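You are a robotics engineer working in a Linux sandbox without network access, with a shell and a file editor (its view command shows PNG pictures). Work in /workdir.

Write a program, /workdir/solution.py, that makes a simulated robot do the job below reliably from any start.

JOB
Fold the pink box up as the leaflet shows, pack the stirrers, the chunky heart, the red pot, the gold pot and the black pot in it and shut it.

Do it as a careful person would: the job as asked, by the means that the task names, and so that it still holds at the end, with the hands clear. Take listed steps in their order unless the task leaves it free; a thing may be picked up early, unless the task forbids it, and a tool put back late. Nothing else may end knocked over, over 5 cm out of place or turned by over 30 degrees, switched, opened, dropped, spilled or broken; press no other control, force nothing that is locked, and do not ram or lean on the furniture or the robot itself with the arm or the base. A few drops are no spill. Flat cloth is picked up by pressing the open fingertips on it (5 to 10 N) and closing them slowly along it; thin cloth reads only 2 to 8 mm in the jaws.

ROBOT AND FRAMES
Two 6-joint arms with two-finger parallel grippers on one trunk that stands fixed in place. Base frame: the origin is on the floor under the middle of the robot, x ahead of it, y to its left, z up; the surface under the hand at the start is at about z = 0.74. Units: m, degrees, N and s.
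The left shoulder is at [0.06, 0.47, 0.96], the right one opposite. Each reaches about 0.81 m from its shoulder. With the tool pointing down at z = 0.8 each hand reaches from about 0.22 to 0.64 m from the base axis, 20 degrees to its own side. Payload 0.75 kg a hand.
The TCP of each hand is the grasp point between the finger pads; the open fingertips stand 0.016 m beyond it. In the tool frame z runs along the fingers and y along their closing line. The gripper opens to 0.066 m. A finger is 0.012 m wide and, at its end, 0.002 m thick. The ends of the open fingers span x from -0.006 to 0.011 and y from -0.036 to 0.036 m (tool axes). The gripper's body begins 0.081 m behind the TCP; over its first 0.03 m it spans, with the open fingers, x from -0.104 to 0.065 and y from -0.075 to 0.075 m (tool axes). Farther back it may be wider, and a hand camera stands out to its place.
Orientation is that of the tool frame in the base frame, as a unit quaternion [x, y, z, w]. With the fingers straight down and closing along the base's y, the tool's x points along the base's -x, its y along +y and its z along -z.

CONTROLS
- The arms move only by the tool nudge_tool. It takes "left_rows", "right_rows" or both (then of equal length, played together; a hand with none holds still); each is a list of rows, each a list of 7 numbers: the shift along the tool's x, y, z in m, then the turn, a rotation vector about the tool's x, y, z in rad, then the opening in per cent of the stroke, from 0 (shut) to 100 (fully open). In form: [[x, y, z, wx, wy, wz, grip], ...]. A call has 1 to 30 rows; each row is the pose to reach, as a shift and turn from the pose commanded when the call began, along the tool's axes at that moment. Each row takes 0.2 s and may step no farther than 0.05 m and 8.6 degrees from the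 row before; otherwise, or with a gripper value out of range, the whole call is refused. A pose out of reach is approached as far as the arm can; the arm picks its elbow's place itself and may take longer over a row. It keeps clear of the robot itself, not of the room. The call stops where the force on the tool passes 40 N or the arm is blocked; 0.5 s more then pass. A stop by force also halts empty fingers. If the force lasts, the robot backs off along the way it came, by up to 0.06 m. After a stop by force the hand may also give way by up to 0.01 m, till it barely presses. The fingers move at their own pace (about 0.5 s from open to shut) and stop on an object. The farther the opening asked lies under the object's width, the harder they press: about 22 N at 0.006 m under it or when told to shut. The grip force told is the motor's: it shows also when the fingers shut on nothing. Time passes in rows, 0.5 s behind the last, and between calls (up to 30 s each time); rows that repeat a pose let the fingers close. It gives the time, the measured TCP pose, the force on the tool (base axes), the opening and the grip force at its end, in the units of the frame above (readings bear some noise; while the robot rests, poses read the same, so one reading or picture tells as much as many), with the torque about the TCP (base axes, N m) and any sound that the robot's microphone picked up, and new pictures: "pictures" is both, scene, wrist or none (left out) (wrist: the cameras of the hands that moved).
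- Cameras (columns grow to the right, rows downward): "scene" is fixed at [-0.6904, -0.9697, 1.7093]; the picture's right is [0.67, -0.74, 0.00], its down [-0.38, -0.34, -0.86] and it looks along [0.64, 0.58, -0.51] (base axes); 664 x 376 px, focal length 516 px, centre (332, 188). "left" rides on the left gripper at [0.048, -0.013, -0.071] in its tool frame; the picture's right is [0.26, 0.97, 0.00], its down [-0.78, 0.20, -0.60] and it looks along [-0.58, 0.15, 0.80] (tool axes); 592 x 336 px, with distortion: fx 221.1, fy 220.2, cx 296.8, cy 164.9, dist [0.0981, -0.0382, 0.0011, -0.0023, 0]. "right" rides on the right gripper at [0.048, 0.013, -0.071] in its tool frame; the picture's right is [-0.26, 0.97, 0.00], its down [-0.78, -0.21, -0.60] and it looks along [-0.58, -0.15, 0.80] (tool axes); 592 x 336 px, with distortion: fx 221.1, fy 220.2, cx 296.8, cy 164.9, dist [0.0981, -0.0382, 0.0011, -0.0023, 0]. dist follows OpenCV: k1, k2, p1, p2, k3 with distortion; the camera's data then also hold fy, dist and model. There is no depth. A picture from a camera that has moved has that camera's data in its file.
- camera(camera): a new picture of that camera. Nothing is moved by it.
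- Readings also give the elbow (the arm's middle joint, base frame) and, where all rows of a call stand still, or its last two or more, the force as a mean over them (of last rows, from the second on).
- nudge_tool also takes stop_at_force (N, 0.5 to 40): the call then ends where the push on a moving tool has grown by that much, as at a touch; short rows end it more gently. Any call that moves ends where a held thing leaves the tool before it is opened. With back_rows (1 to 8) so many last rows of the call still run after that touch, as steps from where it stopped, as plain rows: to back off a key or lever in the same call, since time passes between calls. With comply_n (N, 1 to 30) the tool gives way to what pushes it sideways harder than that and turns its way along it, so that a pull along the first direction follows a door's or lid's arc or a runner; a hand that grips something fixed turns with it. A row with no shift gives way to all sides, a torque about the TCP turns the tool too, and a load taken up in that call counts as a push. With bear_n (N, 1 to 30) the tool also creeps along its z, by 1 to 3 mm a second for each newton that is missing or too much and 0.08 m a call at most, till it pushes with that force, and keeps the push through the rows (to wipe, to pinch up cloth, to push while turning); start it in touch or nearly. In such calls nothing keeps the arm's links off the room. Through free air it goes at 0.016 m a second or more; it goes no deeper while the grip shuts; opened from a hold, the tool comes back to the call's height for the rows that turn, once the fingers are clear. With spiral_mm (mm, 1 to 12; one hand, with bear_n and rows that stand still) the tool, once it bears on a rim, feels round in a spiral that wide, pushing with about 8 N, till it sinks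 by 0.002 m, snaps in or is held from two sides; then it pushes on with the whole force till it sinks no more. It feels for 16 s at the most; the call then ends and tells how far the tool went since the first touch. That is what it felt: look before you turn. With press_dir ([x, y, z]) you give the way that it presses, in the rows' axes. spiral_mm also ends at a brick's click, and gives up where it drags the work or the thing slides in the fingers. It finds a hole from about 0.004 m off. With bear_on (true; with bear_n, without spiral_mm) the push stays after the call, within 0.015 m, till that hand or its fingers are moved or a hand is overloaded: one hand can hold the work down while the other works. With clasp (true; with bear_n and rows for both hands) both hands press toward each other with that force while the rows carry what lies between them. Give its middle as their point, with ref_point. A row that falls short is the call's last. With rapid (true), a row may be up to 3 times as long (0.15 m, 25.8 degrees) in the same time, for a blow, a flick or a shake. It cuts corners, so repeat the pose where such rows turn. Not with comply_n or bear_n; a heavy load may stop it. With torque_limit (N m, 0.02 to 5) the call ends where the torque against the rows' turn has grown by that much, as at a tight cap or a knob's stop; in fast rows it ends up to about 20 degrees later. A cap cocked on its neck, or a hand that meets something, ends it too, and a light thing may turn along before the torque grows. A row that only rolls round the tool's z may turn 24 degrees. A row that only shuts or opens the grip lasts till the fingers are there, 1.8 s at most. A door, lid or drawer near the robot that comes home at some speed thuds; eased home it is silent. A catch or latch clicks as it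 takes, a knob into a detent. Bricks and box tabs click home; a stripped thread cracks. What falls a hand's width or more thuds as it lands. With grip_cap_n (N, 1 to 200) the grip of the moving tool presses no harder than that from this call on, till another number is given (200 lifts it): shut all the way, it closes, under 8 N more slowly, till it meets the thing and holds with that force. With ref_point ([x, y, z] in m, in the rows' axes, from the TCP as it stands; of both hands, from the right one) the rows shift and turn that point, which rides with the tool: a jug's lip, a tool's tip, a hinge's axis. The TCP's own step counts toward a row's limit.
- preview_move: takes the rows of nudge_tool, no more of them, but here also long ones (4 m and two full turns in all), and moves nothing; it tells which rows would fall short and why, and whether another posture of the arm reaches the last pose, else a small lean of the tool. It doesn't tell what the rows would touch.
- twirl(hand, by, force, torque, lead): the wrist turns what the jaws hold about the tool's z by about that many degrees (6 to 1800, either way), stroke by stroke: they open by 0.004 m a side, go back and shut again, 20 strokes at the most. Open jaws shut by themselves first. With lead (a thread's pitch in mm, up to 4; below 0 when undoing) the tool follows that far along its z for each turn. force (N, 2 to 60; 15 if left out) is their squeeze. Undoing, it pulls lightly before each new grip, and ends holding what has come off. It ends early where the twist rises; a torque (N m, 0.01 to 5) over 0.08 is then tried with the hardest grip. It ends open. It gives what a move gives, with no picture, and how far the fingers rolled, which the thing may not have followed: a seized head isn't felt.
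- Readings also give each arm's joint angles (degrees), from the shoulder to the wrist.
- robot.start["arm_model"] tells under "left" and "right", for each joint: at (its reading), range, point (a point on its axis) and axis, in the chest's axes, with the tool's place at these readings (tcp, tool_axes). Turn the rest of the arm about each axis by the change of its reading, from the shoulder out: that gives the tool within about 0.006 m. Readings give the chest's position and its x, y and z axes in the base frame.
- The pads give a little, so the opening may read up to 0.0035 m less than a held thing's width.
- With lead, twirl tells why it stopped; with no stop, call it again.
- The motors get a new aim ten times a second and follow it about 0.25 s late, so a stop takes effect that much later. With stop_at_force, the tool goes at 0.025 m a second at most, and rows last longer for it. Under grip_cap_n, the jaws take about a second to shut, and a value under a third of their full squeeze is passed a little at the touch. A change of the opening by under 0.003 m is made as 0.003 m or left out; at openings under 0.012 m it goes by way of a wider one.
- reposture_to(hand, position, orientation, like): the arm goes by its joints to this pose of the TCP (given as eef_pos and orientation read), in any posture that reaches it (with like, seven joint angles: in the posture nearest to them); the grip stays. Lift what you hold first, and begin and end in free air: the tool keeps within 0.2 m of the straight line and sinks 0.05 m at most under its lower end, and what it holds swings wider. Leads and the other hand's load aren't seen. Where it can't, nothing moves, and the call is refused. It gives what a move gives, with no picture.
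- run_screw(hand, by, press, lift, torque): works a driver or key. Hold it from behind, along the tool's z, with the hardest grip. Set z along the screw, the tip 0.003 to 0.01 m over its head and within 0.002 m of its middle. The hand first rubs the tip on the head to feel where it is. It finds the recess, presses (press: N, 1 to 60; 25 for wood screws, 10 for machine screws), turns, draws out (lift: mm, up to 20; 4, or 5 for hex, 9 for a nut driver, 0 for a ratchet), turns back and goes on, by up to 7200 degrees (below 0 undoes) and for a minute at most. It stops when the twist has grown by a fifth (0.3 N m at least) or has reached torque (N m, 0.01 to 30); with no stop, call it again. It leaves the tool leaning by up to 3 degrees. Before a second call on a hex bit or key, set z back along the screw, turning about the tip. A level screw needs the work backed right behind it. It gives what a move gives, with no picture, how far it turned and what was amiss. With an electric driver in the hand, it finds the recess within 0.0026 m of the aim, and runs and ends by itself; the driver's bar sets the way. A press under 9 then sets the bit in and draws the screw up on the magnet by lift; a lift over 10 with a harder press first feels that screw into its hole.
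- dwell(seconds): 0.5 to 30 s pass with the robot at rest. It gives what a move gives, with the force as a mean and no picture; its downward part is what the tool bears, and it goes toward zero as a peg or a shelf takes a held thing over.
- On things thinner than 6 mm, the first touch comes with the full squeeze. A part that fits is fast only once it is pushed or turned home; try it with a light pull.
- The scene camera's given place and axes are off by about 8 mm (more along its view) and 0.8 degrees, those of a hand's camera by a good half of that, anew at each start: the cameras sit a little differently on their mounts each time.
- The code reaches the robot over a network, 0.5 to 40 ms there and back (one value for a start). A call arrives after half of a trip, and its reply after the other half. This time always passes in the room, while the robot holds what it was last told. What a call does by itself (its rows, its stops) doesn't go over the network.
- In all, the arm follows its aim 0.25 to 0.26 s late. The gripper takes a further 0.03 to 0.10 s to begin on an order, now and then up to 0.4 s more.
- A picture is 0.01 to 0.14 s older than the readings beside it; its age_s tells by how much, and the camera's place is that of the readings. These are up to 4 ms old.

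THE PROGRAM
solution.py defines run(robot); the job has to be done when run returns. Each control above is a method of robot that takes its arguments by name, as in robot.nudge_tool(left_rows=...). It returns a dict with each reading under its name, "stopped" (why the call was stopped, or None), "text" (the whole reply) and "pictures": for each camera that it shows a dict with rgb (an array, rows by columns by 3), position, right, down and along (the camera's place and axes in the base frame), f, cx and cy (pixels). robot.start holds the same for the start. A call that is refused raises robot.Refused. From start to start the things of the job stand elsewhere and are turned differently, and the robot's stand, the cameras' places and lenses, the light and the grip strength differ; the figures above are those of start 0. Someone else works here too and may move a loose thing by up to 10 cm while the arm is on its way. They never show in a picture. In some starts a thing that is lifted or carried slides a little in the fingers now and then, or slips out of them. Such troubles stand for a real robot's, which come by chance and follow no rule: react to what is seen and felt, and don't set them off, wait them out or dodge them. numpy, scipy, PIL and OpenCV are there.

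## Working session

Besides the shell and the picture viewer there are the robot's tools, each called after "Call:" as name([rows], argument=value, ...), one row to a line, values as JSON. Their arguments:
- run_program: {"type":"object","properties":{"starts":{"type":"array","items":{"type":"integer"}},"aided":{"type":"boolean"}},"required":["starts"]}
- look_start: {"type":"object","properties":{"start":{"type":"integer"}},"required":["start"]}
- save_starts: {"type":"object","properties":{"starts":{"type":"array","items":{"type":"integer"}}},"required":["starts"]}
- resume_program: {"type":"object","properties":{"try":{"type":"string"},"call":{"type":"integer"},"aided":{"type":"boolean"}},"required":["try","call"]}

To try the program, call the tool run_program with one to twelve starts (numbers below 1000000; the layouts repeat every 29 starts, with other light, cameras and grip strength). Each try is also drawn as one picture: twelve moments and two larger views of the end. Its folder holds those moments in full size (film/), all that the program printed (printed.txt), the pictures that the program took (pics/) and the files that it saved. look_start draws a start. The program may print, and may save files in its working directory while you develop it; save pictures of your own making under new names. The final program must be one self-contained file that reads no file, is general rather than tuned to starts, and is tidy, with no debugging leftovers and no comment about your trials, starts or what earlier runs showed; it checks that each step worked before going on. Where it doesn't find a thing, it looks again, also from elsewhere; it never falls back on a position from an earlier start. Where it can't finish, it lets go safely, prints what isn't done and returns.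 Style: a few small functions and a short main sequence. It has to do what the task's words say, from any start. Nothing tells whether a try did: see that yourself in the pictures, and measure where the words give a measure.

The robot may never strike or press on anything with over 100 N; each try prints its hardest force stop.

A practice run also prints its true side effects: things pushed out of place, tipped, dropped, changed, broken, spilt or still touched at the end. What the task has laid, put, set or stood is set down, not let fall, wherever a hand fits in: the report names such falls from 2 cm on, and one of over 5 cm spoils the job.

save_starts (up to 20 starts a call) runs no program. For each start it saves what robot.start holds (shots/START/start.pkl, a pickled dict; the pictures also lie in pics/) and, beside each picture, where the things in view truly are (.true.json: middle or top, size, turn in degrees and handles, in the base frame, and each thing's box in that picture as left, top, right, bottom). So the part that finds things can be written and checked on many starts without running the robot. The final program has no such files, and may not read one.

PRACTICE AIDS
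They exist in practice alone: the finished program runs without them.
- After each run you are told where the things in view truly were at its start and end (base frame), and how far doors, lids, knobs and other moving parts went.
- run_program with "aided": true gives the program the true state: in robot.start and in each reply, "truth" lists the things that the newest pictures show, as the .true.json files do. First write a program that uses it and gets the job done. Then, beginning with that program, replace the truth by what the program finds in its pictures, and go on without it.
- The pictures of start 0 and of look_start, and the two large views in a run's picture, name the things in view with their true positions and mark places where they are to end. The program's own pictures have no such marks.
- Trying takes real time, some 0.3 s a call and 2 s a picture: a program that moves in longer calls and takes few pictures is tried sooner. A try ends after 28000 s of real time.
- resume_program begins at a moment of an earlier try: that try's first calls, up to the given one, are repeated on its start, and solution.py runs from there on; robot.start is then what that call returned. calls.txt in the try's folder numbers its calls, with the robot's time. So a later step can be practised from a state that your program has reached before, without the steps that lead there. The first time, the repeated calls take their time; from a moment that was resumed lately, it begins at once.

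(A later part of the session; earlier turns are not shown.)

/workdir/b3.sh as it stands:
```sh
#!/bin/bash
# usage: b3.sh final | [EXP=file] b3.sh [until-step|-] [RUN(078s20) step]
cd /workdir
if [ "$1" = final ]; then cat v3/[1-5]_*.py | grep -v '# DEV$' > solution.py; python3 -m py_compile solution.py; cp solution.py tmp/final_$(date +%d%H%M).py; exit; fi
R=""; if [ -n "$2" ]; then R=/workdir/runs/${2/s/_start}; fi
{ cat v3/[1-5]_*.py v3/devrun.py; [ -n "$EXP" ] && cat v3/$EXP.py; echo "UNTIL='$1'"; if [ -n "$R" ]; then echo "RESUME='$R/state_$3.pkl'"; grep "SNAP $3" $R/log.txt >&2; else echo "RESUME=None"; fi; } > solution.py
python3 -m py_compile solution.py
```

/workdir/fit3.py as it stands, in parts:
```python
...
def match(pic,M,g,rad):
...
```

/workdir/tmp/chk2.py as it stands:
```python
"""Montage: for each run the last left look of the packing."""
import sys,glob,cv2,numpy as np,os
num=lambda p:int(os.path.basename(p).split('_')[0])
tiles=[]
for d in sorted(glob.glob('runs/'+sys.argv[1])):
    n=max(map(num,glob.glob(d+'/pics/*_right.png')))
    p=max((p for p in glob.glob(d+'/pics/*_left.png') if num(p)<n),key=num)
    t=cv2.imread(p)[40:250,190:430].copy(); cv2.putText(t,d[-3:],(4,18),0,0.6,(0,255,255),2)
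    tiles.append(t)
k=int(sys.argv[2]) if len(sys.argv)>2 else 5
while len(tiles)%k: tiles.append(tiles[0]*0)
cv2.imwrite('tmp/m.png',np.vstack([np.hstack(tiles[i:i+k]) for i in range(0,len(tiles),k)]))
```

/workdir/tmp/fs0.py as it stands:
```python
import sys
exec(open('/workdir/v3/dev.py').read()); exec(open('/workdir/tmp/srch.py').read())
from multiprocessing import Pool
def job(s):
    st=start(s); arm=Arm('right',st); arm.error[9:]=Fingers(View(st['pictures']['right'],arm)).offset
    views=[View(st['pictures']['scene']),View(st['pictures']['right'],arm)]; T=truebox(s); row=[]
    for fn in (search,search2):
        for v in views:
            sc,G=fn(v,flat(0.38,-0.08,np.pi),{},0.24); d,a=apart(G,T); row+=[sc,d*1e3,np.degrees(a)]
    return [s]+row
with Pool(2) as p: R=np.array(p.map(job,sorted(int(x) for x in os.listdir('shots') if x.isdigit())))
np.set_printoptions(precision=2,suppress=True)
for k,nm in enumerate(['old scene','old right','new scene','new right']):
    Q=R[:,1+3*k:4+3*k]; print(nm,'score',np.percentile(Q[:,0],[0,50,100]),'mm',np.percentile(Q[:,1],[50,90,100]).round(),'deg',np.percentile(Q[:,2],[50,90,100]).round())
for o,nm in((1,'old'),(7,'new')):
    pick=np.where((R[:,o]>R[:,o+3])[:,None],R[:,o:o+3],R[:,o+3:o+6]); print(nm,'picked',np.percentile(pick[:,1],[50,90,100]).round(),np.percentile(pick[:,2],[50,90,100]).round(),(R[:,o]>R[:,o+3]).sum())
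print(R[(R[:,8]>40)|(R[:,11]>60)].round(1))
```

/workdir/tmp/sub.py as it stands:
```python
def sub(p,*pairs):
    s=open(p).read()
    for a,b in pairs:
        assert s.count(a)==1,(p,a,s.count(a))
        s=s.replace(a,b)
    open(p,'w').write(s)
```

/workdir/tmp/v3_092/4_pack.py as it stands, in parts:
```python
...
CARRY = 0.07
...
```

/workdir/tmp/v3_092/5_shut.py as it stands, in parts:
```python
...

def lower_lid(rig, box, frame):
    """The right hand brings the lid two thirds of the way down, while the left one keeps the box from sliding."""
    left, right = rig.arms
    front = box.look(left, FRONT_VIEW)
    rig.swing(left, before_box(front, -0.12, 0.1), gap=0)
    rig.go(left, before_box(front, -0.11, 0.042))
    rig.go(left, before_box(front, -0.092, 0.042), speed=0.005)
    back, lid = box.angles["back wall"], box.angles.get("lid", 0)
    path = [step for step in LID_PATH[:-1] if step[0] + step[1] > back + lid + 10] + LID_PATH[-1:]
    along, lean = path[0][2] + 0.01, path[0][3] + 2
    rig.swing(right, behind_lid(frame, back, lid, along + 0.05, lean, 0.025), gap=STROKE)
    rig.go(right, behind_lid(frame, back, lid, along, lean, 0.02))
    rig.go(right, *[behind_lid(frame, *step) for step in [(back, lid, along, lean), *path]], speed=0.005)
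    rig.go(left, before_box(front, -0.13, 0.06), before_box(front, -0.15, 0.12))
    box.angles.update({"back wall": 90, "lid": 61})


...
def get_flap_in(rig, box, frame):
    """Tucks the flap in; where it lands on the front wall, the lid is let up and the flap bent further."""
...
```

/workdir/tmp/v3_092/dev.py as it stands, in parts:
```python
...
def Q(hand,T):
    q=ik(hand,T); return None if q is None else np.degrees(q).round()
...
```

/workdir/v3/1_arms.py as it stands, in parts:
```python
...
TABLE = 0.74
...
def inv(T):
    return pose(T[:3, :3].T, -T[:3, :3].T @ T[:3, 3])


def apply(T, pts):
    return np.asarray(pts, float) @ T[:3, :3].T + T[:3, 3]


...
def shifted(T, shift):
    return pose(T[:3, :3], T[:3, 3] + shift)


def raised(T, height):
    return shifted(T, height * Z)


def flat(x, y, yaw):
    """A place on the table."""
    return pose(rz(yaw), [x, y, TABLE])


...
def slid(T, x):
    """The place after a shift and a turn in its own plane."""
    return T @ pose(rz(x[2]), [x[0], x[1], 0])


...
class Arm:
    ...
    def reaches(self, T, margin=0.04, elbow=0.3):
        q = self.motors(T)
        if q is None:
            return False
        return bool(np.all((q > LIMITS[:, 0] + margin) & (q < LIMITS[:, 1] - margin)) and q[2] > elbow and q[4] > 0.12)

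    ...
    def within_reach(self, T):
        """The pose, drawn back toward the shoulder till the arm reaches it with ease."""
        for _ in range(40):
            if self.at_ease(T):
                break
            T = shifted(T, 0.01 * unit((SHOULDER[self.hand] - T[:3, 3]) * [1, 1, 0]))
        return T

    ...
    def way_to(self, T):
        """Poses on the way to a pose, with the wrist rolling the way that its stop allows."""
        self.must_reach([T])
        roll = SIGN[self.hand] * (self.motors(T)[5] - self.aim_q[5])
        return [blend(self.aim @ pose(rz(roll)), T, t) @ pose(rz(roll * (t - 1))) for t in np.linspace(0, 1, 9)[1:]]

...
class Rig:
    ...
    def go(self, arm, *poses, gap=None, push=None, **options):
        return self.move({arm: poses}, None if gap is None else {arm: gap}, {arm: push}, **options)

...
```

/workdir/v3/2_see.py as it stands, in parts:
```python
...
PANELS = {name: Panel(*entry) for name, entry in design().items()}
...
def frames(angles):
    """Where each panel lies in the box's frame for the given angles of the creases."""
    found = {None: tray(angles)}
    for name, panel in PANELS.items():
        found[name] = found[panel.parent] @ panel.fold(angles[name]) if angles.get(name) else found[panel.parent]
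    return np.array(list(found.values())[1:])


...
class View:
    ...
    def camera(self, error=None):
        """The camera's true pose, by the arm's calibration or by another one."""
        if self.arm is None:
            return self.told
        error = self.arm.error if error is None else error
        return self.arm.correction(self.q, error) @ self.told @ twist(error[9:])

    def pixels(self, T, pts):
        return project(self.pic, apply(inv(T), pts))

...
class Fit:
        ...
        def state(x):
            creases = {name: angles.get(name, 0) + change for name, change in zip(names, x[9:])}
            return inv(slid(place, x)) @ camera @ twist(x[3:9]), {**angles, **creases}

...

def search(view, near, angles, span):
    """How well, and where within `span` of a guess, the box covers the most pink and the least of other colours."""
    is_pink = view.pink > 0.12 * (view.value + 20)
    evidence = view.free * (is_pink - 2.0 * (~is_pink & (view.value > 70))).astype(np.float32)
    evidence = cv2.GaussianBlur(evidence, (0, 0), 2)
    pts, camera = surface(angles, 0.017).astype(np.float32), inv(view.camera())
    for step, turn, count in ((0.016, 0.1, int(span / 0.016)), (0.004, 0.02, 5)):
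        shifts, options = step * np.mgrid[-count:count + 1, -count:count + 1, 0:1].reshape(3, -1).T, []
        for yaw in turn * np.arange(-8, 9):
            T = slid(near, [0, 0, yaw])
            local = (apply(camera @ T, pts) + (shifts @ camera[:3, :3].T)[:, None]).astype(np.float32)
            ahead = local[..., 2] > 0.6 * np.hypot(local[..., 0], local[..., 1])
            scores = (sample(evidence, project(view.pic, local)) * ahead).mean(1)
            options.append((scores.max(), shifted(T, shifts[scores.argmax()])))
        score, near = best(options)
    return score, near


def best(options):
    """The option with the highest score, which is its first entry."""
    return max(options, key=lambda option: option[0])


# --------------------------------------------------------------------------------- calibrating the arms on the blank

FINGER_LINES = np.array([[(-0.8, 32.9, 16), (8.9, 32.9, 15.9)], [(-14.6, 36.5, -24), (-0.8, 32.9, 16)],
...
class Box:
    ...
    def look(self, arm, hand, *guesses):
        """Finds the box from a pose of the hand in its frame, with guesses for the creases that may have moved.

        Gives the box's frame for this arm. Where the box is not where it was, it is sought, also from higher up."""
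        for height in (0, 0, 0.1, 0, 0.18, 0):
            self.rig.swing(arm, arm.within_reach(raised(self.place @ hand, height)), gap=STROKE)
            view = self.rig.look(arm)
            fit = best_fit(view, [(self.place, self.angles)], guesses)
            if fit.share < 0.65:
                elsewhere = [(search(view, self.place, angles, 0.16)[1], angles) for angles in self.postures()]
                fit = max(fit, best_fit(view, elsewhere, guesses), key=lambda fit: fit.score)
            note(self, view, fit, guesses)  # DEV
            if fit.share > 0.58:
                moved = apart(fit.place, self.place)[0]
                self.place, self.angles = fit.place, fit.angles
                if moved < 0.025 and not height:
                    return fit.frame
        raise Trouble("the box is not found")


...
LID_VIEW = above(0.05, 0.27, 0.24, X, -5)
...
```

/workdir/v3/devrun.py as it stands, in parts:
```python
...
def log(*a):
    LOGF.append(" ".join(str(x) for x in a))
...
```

```bash
cd /workdir && python3 - <<'EOF'
exec(open('tmp/sub.py').read())
s=open('v3/2_see.py').read()
a,b=s.index('def search('),s.index('def best(options)')
new='''def search(view, near, angles, span):
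    """How well, and where within `span` of a guess, the box covers the most pink and the least of other colours."""
    is_pink = view.pink > 0.12 * (view.value + 20)
    evidence = view.free * np.where(is_pink, 1, -1.0 * (view.value > 70))
    evidence = cv2.resize(evidence, None, fx=0.25, fy=0.25, interpolation=cv2.INTER_AREA)
    outlines = [apply(T, panel.outline) for T, panel in zip(frames(angles), PANELS.values())]
    corners, cuts = np.vstack(outlines), np.cumsum([len(outline) for outline in outlines[:-1]])

    def covered(pixels):
        mask = np.zeros(evidence.shape, np.uint8)
        for outline in np.split(pixels.clip(-2000, 2000).astype(np.int32), cuts):
            cv2.fillPoly(mask, [outline], 1, shift=2)
        return np.vdot(evidence, mask)

    for step, turn, count in ((0.02, 0.1, int(span / 0.02)), (0.005, 0.025, 4)):
        shifts, options = step * np.mgrid[-count:count + 1, -count:count + 1, 0:1].reshape(3, -1).T, []
        for yaw in turn * np.arange(-8, 9):
            T = slid(near, [0, 0, yaw])
            scores = [covered(pixels) for pixels in view.pixels(view.camera(), apply(T, corners) + shifts[:, None])]
            options.append((max(scores), shifted(T, shifts[np.argmax(scores)])))
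        score, near = best(options)
    return score / (np.sum(evidence > 0.5) + 1), near


'''
open('v3/2_see.py','w').write(s[:a]+new+s[b:])
sub('v3/2_see.py',('if fit.share < 0.65:','if fit.share < 0.75:'),('if fit.share > 0.58:','if fit.share > 0.55:'))
sub('v3/5_shut.py',('''        lower_lid(rig, box, frame)
        get_flap_in(rig, box, frame)
        press_lid''','''        if box.angles["back wall"] + box.angles["lid"] < 160:
            lower_lid(rig, box, frame)
            get_flap_in(rig, box, frame)
        press_lid'''))
EOF
python3 - <<'EOF'
exec(open('/workdir/v3/dev.py').read())
n,rig,box,_=state('097s37','shut_lid')
for x in (0.35,0.372,0.41):
  for y in (-0.12,-0.07,-0.03):
    P=flat(x,y,np.pi); T=rig.right.within_reach(P@LID_VIEW); U=raised(shifted(T,0.02*P[:3,1]),0.16)
    print(x,y,rig.right.reaches(U),Q('right',U))
EOF
sed -n '/^def search/,/^def best/p' v3/2_see.py | head -3; sed -i 's/for fn in (search,search2)/for fn in (search,search)/' tmp/fs0.py; OMP_NUM_THREADS=1 python3 tmp/fs0.py | head -2
```

```text
0.35 -0.12 True [ 11. -19.  91.   5. 107. -78.]
0.35 -0.07 True [ 22. -16.  89.   5. 106. -67.]
0.35 -0.03 True [ 29. -13.  86.   5. 105. -59.]
0.372 -0.12 True [ 10. -15.  87.   5. 107. -79.]
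0.372 -0.07 True [ 20. -13.  85.   5. 106. -69.]
0.372 -0.03 True [ 27. -10.  82.   5. 105. -61.]
0.41 -0.12 True [  9.  -8.  80.   5. 107. -80.]
0.41 -0.07 True [ 18.  -6.  78.   5. 106. -71.]
0.41 -0.03 True [ 24.  -3.  75.   5. 106. -64.]
def search(view, near, angles, span):
    """How well, and where within `span` of a guess, the box covers the most pink and the least of other colours."""
    is_pink = view.pink > 0.12 * (view.value + 20)
old scene score [0.42 0.79 0.92] mm [16. 34. 54.] deg [1. 1. 7.]
old right score [0.77 0.88 0.94] mm [15. 27. 42.] deg [1. 4. 7.]
```

```bash
cd /workdir; cat > v3/e_drop.py <<'EOF'
DROPS = {"stirrers": 5, "chunky heart": 3, "red pot": 1, "gold pot": 6, "black pot": 7}
_put_in = put_in
def put_in(rig, thing, grip, put):
    k = DROPS.pop(thing.name, None)
    if k is None: return _put_in(rig, thing, grip, put)
    arm, underside = rig.left, apply(inv(grip), np.c_[thing.outline, np.zeros(len(thing.outline))])
    way = [raised(T, TABLE + CARRY - apply(T, underside)[:, 2].min()) for T in arm.way_to(raised(put, CARRY))]
    rig.go(arm, *way[:k], speed=0.018)
    rig.go(arm, arm.aim, gap=arm.gap + 0.008)
    log("DROPPED", thing.name, (arm.aim[:3, 3] * 1e3).round())
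    rig.go(arm, arm.within_reach(raised(arm.aim, 0.09)), speed=0.015)
EOF
EXP=e_drop ./b3.sh - 097s33 pack_things
```

```text
== SNAP pack_things 589
```

Call:
resume_program(try="097_start33", call=589, aided=true)

```text
start 33: the program ran to its end; ended at 1574 s after 209 calls; force stops 0; side effects: kit pot black was dropped, not set down; black pot was let fall 7 cm into its place; picture: runs/098_start33/film.png
truly, at the start (base frame, m): pink box middle [0.428, -0.074, 0.741], turned -180.0 degrees; stirrers middle [0.353, 0.224, 0.748], turned 93.0 degrees; pink box inside top [0.428, -0.076, 0.743], turned -180.0 degrees; chunky heart middle [0.371, 0.36, 0.749], turned 138.0 degrees; red pot middle [0.527, 0.258, 0.755], turned 6.0 degrees; black pot middle [0.541, 0.185, 0.755], turned -5.0 degrees; pink box right side middle [0.306, -0.075, 0.741], turned to 0.0 degrees (shut 90.0, open 0.0); pink box right front ear middle [0.306, 0.038, 0.741], turned to -0.0 degrees (shut 90.0, open 0.0); pink box right back ear middle [0.306, -0.186, 0.741], turned to 0.0 degrees (shut 90.0, open 0.0); pink box front wall middle [0.428, 0.038, 0.741], turned to -0.0 degrees (shut 90.0, open 0.0); pink box wall top middle [0.428, 0.067, 0.741], turned to -0.0 degrees (shut 90.0, open 0.0); pink box back wall middle [0.428, -0.187, 0.741], turned to -0.0 degrees (shut 90.0, open 0.0); pink box inner wall middle [0.428, 0.095, 0.741], turned to -0.0 degrees (shut 90.0, open 0.0); pink box right lid wing middle [0.316, -0.297, 0.741], turned to 0.0 degrees (shut 90.0, open 0.0); pink box left side middle [0.55, -0.074, 0.741], turned to 0.0 degrees (shut 90.0, open 0.0); pink box lid middle [0.428, -0.294, 0.741], turned to 0.0 degrees (shut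 90.0, open 0.0)
truly, at the end (base frame, m): pink box back wall middle [0.372, -0.152, 0.767], turned to 87.7 degrees (shut 90.0, open 0.0); pink box lid middle [0.37, -0.072, 0.789], turned to 94.6 degrees (shut 90.0, open 0.0); pink box wall top middle [0.369, 0.019, 0.793], turned to 88.1 degrees (shut 90.0, open 0.0); pink box right lid wing middle [0.28, -0.071, 0.769], turned to 93.7 degrees (shut 90.0, open 0.0); pink box right side middle [0.274, -0.066, 0.767], turned to 89.7 degrees (shut 90.0, open 0.0); pink box front wall middle [0.369, 0.022, 0.767], turned to 89.4 degrees (shut 90.0, open 0.0); pink box inner wall middle [0.369, 0.015, 0.768], turned to 91.1 degrees (shut 90.0, open 0.0); pink box left side middle [0.467, -0.063, 0.767], turned to 89.7 degrees (shut 90.0, open 0.0)
truly, parts that move: pink box right side turns from 90 (shut) to 0 (open) degrees: 0 at the start, 0 to 129.3 on the way, 89.7 at the end; pink box right front ear turns from 90 (shut) to 0 (open) degrees: -0 at the start, -1.4 to 147 on the way, 89.6 at the end; pink box right back ear turns from 90 (shut) to 0 (open) degrees: 0 at the start, -1.4 to 148 on the way, 89.5 at the end; pink box front wall turns from 90 (shut) to 0 (open) degrees: -0 at the start, -1.3 to 90.7 on the way, 89.4 at the end; pink box wall top turns from 90 (shut) to 0 (open) degrees: -0 at the start, -0.1 to 91.9 on the way, 88.1 at the end; pink box back wall turns from 90 (shut) to 0 (open) degrees: -0 at the start, -1 to 90.5 on the way, 87.7 at the end; pink box inner wall turns from 90 (shut) to 0 (open) degrees: -0 at the start, -0.7 to 109.5 on the way, 91.1 at the end; pink box right lid wing turns from 90 (shut) to 0 (open) degrees: 0 at the start, 0 to 158.3 on the way, 93.7 at the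 end
ended
```

```bash
cd /workdir && cut -c1-130 runs/098_start33/log.txt | grep -v "^\[[0-9]*\] #[0-9]*l" | sed 's/  */ /g' | head -70; grep -o "^\[[0-9]*\] #[0-9]*l [0-9.]*" runs/098_start33/log.txt | awk '{printf "%s ",$3}'; python3 tmp/chk2.py '098_start33' 1
```

```text
== SNAP pack_things 591
[593] #0 stir 0.84 [363 221] (([10, -3]), 0)
[595] #1 chun 0.64 [378 352] (([ 7, -8]), 0)
[597] #2 chun 0.26 [714 81] (([ 343, -279]), 0)
[599] #3 chun 0.91 [377 358] (([ 6, -2]), 0)
[603] #5 stir 0.79 [361 224] (([8, 0]), 0)
[605] #6 stir 0.69 [363 219] (([10, -5]), 0)
[608] gripped 0.0189 
DROPPED stirrers [337. 42. 853.]
[616] #8 stir 0.84 [330 95] (([ 8, -1]), 180)
[618] #9 stir 0.73 [330 92] (([ 8, -4]), 180)
[621] gripped 0.0189 
[625] put 0.0189 [-4.5 8.3 4.4] 
[631] #11 stir 0.74 [324 -65] (([ 8, -5]), 180)
[635] #13 chun 0.92 [379 358] (([ 8, -2]), 0)
[637] #14 chun 0.95 [382 357] (([11, -3]), 0)
[640] gripped 0.0466 
DROPPED chunky heart [392. 184. 838.]
[648] #16 chun 0.92 [396 175] (([ 8, -1]), 0)
[650] #17 chun 0.95 [398 171] (([10, -5]), 0)
[653] gripped 0.047 
[657] put 0.047 [-10.4 14.9 4. ] 
[663] #19 chun 0.91 [ 419 -114] (([ 8, -8]), 0)
[667] #21 red 0.91 [535 253] (([ 8, -5]), 0)
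[669] #22 red 0.93 [534 251] (([ 7, -7]), 0)
[672] gripped 0.0337 
DROPPED red pot [512. 204. 834.]
[680] #24 red 0.89 [520 202] (([10, -4]), 0)
[682] #25 red 0.88 [518 200] (([ 8, -6]), 0)
[685] gripped 0.0333 
[689] put 0.0333 [-0.8 1.3 3.1] 
[695] #27 red 0.92 [ 360 -119] (([ 8, -6]), 0)
[699] #29 gold 0.87 [610 262] (([ 9, -5]), 0)
[701] #30 gold 0.93 [610 259] (([ 9, -8]), 0)
[704] gripped 0.0326 
DROPPED gold pot [465. 42. 834.]
[712] #32 gold 0.88 [464 48] (([ 7, -5]), 0)
[714] #33 gold 0.93 [464 46] (([ 7, -7]), 0)
[717] gripped 0.0333 
[721] put 0.0333 [-1. 2.4 2.2] 
[727] #35 gold 0.81 [418 -29] (([ 9, -7]), 0)
[731] #37 blac 0.81 [550 179] (([ 7, -5]), 0)
[733] #38 blac 0.86 [550 179] (([ 7, -5]), 0)
[736] gripped 0.0333 
DROPPED black pot [392. -38. 834.]
[744] #40 blac 0.56 [352 -62] (([ 6, -9]), 180)
[746] #41 blac 0.40 [348 -64] (([ 2, -11]), 180)
[748] #42 blac 0.51 [227 60] (([-119, 113]), 180)
[750] #43 blac 0.44 [691 107] (([345, 160]), 180)
[752] #44 blac 0.17 [437 448] (([ 91, 501]), 180)
[754] #45 blac 0.57 [353 -65] (([ 7, -12]), 180)
[756] #46 blac 0.21 [470 24] (([124, 77]), 180)
[758] #47 blac 0.17 [519 303] (([173, 356]), 180)
[760] #48 blac 0.43 [219 288] (([-127, 341]), 180)
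[762] #49 blac 0.70 [355 -59] (([ 9, -6]), 180)
== SNAP shut_lid 763
[765] #50r 0.85 [374 -70 180] [ 4 -3 -1] BW:35/35 L:-1/-2
[781] flap pushed [-0.0006 -0.0783 0.0974] LF=86 
[782] lid down [-0.0024 -0.0713 0.0601] BW=87 L=82 LF=99 
flap tip -0.07496118828543932 0.03716303431040557
[790] lid pressed [ 0.0004 -0.0659 0.0497] L=95 LF=85 
== SNAP end 798
real 167 cpu 47
0.82 0.84 0.84 0.83 0.83 0.82 0.84 0.83 0.82 0.83 0.83 0.84 0.83 0.84 0.84 0.76 0.79 0.80 
```

View /workdir/tmp/m.png

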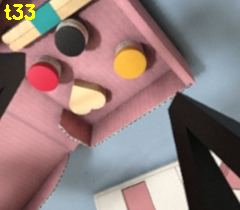

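```bash
cd /workdir; cat > tmp/near.py <<'EOF'
"""near.py GLOB: one line per logged run with the calls per step and whatever was unusual"""
import glob,re,sys,pickle,numpy as np
for p in sorted(glob.glob(f'/workdir/runs/{sys.argv[1]}/log.txt')):
    L=open(p).read().split('\n'); snaps=[(l.split()[2],int(l.split()[3])) for l in L if l.startswith('== SNAP')]
    calls=np.diff([0]+[n for _,n in snaps]); step='cal'; ev=[]; shares=[]
    for l in L:
        if l.startswith('== SNAP'): step=l.split()[2]
        m=re.match(r'\[(\d+)\] #(\d+)([lr]) ([\d.]+)',l)
        if m:
            shares.append(float(m.group(4)))
            if float(m.group(4))<0.66: ev.append(f'low#{m.group(2)}:{m.group(4)}')
        if l.startswith(('OFF','RETRY','Traceback')) and step!='cal': ev.append(l.split()[0]+'@'+step+(l.split()[1] if l[0]=='O' else ''))
        if l.startswith('STOP') and 'left the tool' not in l: ev.append('F'+l.split()[1]+'@'+step)
        if l.startswith('SHORT') and step!='cal': ev.append('SHORT'+l.split()[1]+'@'+step)
    bad=sum(1 for l in L if l.startswith('sight') and float(l.split()[3])<=0.6)
    print(p.split('/')[-2][4:],snaps[-1][0] if snaps else None,calls,f'blind{bad}',' '.join(ev[:14]))
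EOF
python3 tmp/near.py '097*'; ./b3.sh -
```

```text
start31 end [ 28 165  64  35  55  42 206 114  35] blind0 low#37:0.65 low#70:0.65 low#77:0.65 low#80:0.65 low#89:0.65
start33 end [ 28 170  64  35  59  42 191 106  35] blind0 low#60:0.65 low#65:0.65 low#70:0.65 low#73:0.65 low#78:0.65 low#80:0.65 low#83:0.65 low#86:0.65
start34 end [ 28 165  64  35  55  42 191 118  35] blind0 low#65:0.64 low#68:0.65 low#73:0.65 low#75:0.64 low#78:0.64 low#80:0.64 low#83:0.65 low#85:0.64 low#88:0.64 low#91:0.64 low#92:0.62 low#93:0.58
start35 end [ 28 173  64  35  63  42 164 107  35] blind0 
start36 end [ 28 174  64  51  59  42 189 112  35] blind0 low#59:0.65 low#62:0.65 low#70:0.65 low#75:0.65 low#80:0.65 low#85:0.65 low#88:0.65
start37 end [ 32 166  64  35  59  42 192 103  84] blind2 F65@raise_sides low#58:0.65 low#61:0.65 low#66:0.64 low#68:0.64 low#71:0.65 low#73:0.63 low#76:0.63 low#78:0.64 low#81:0.63 low#84:0.61 low#85:0.63 low#86:0.57 low#87:0.55
```

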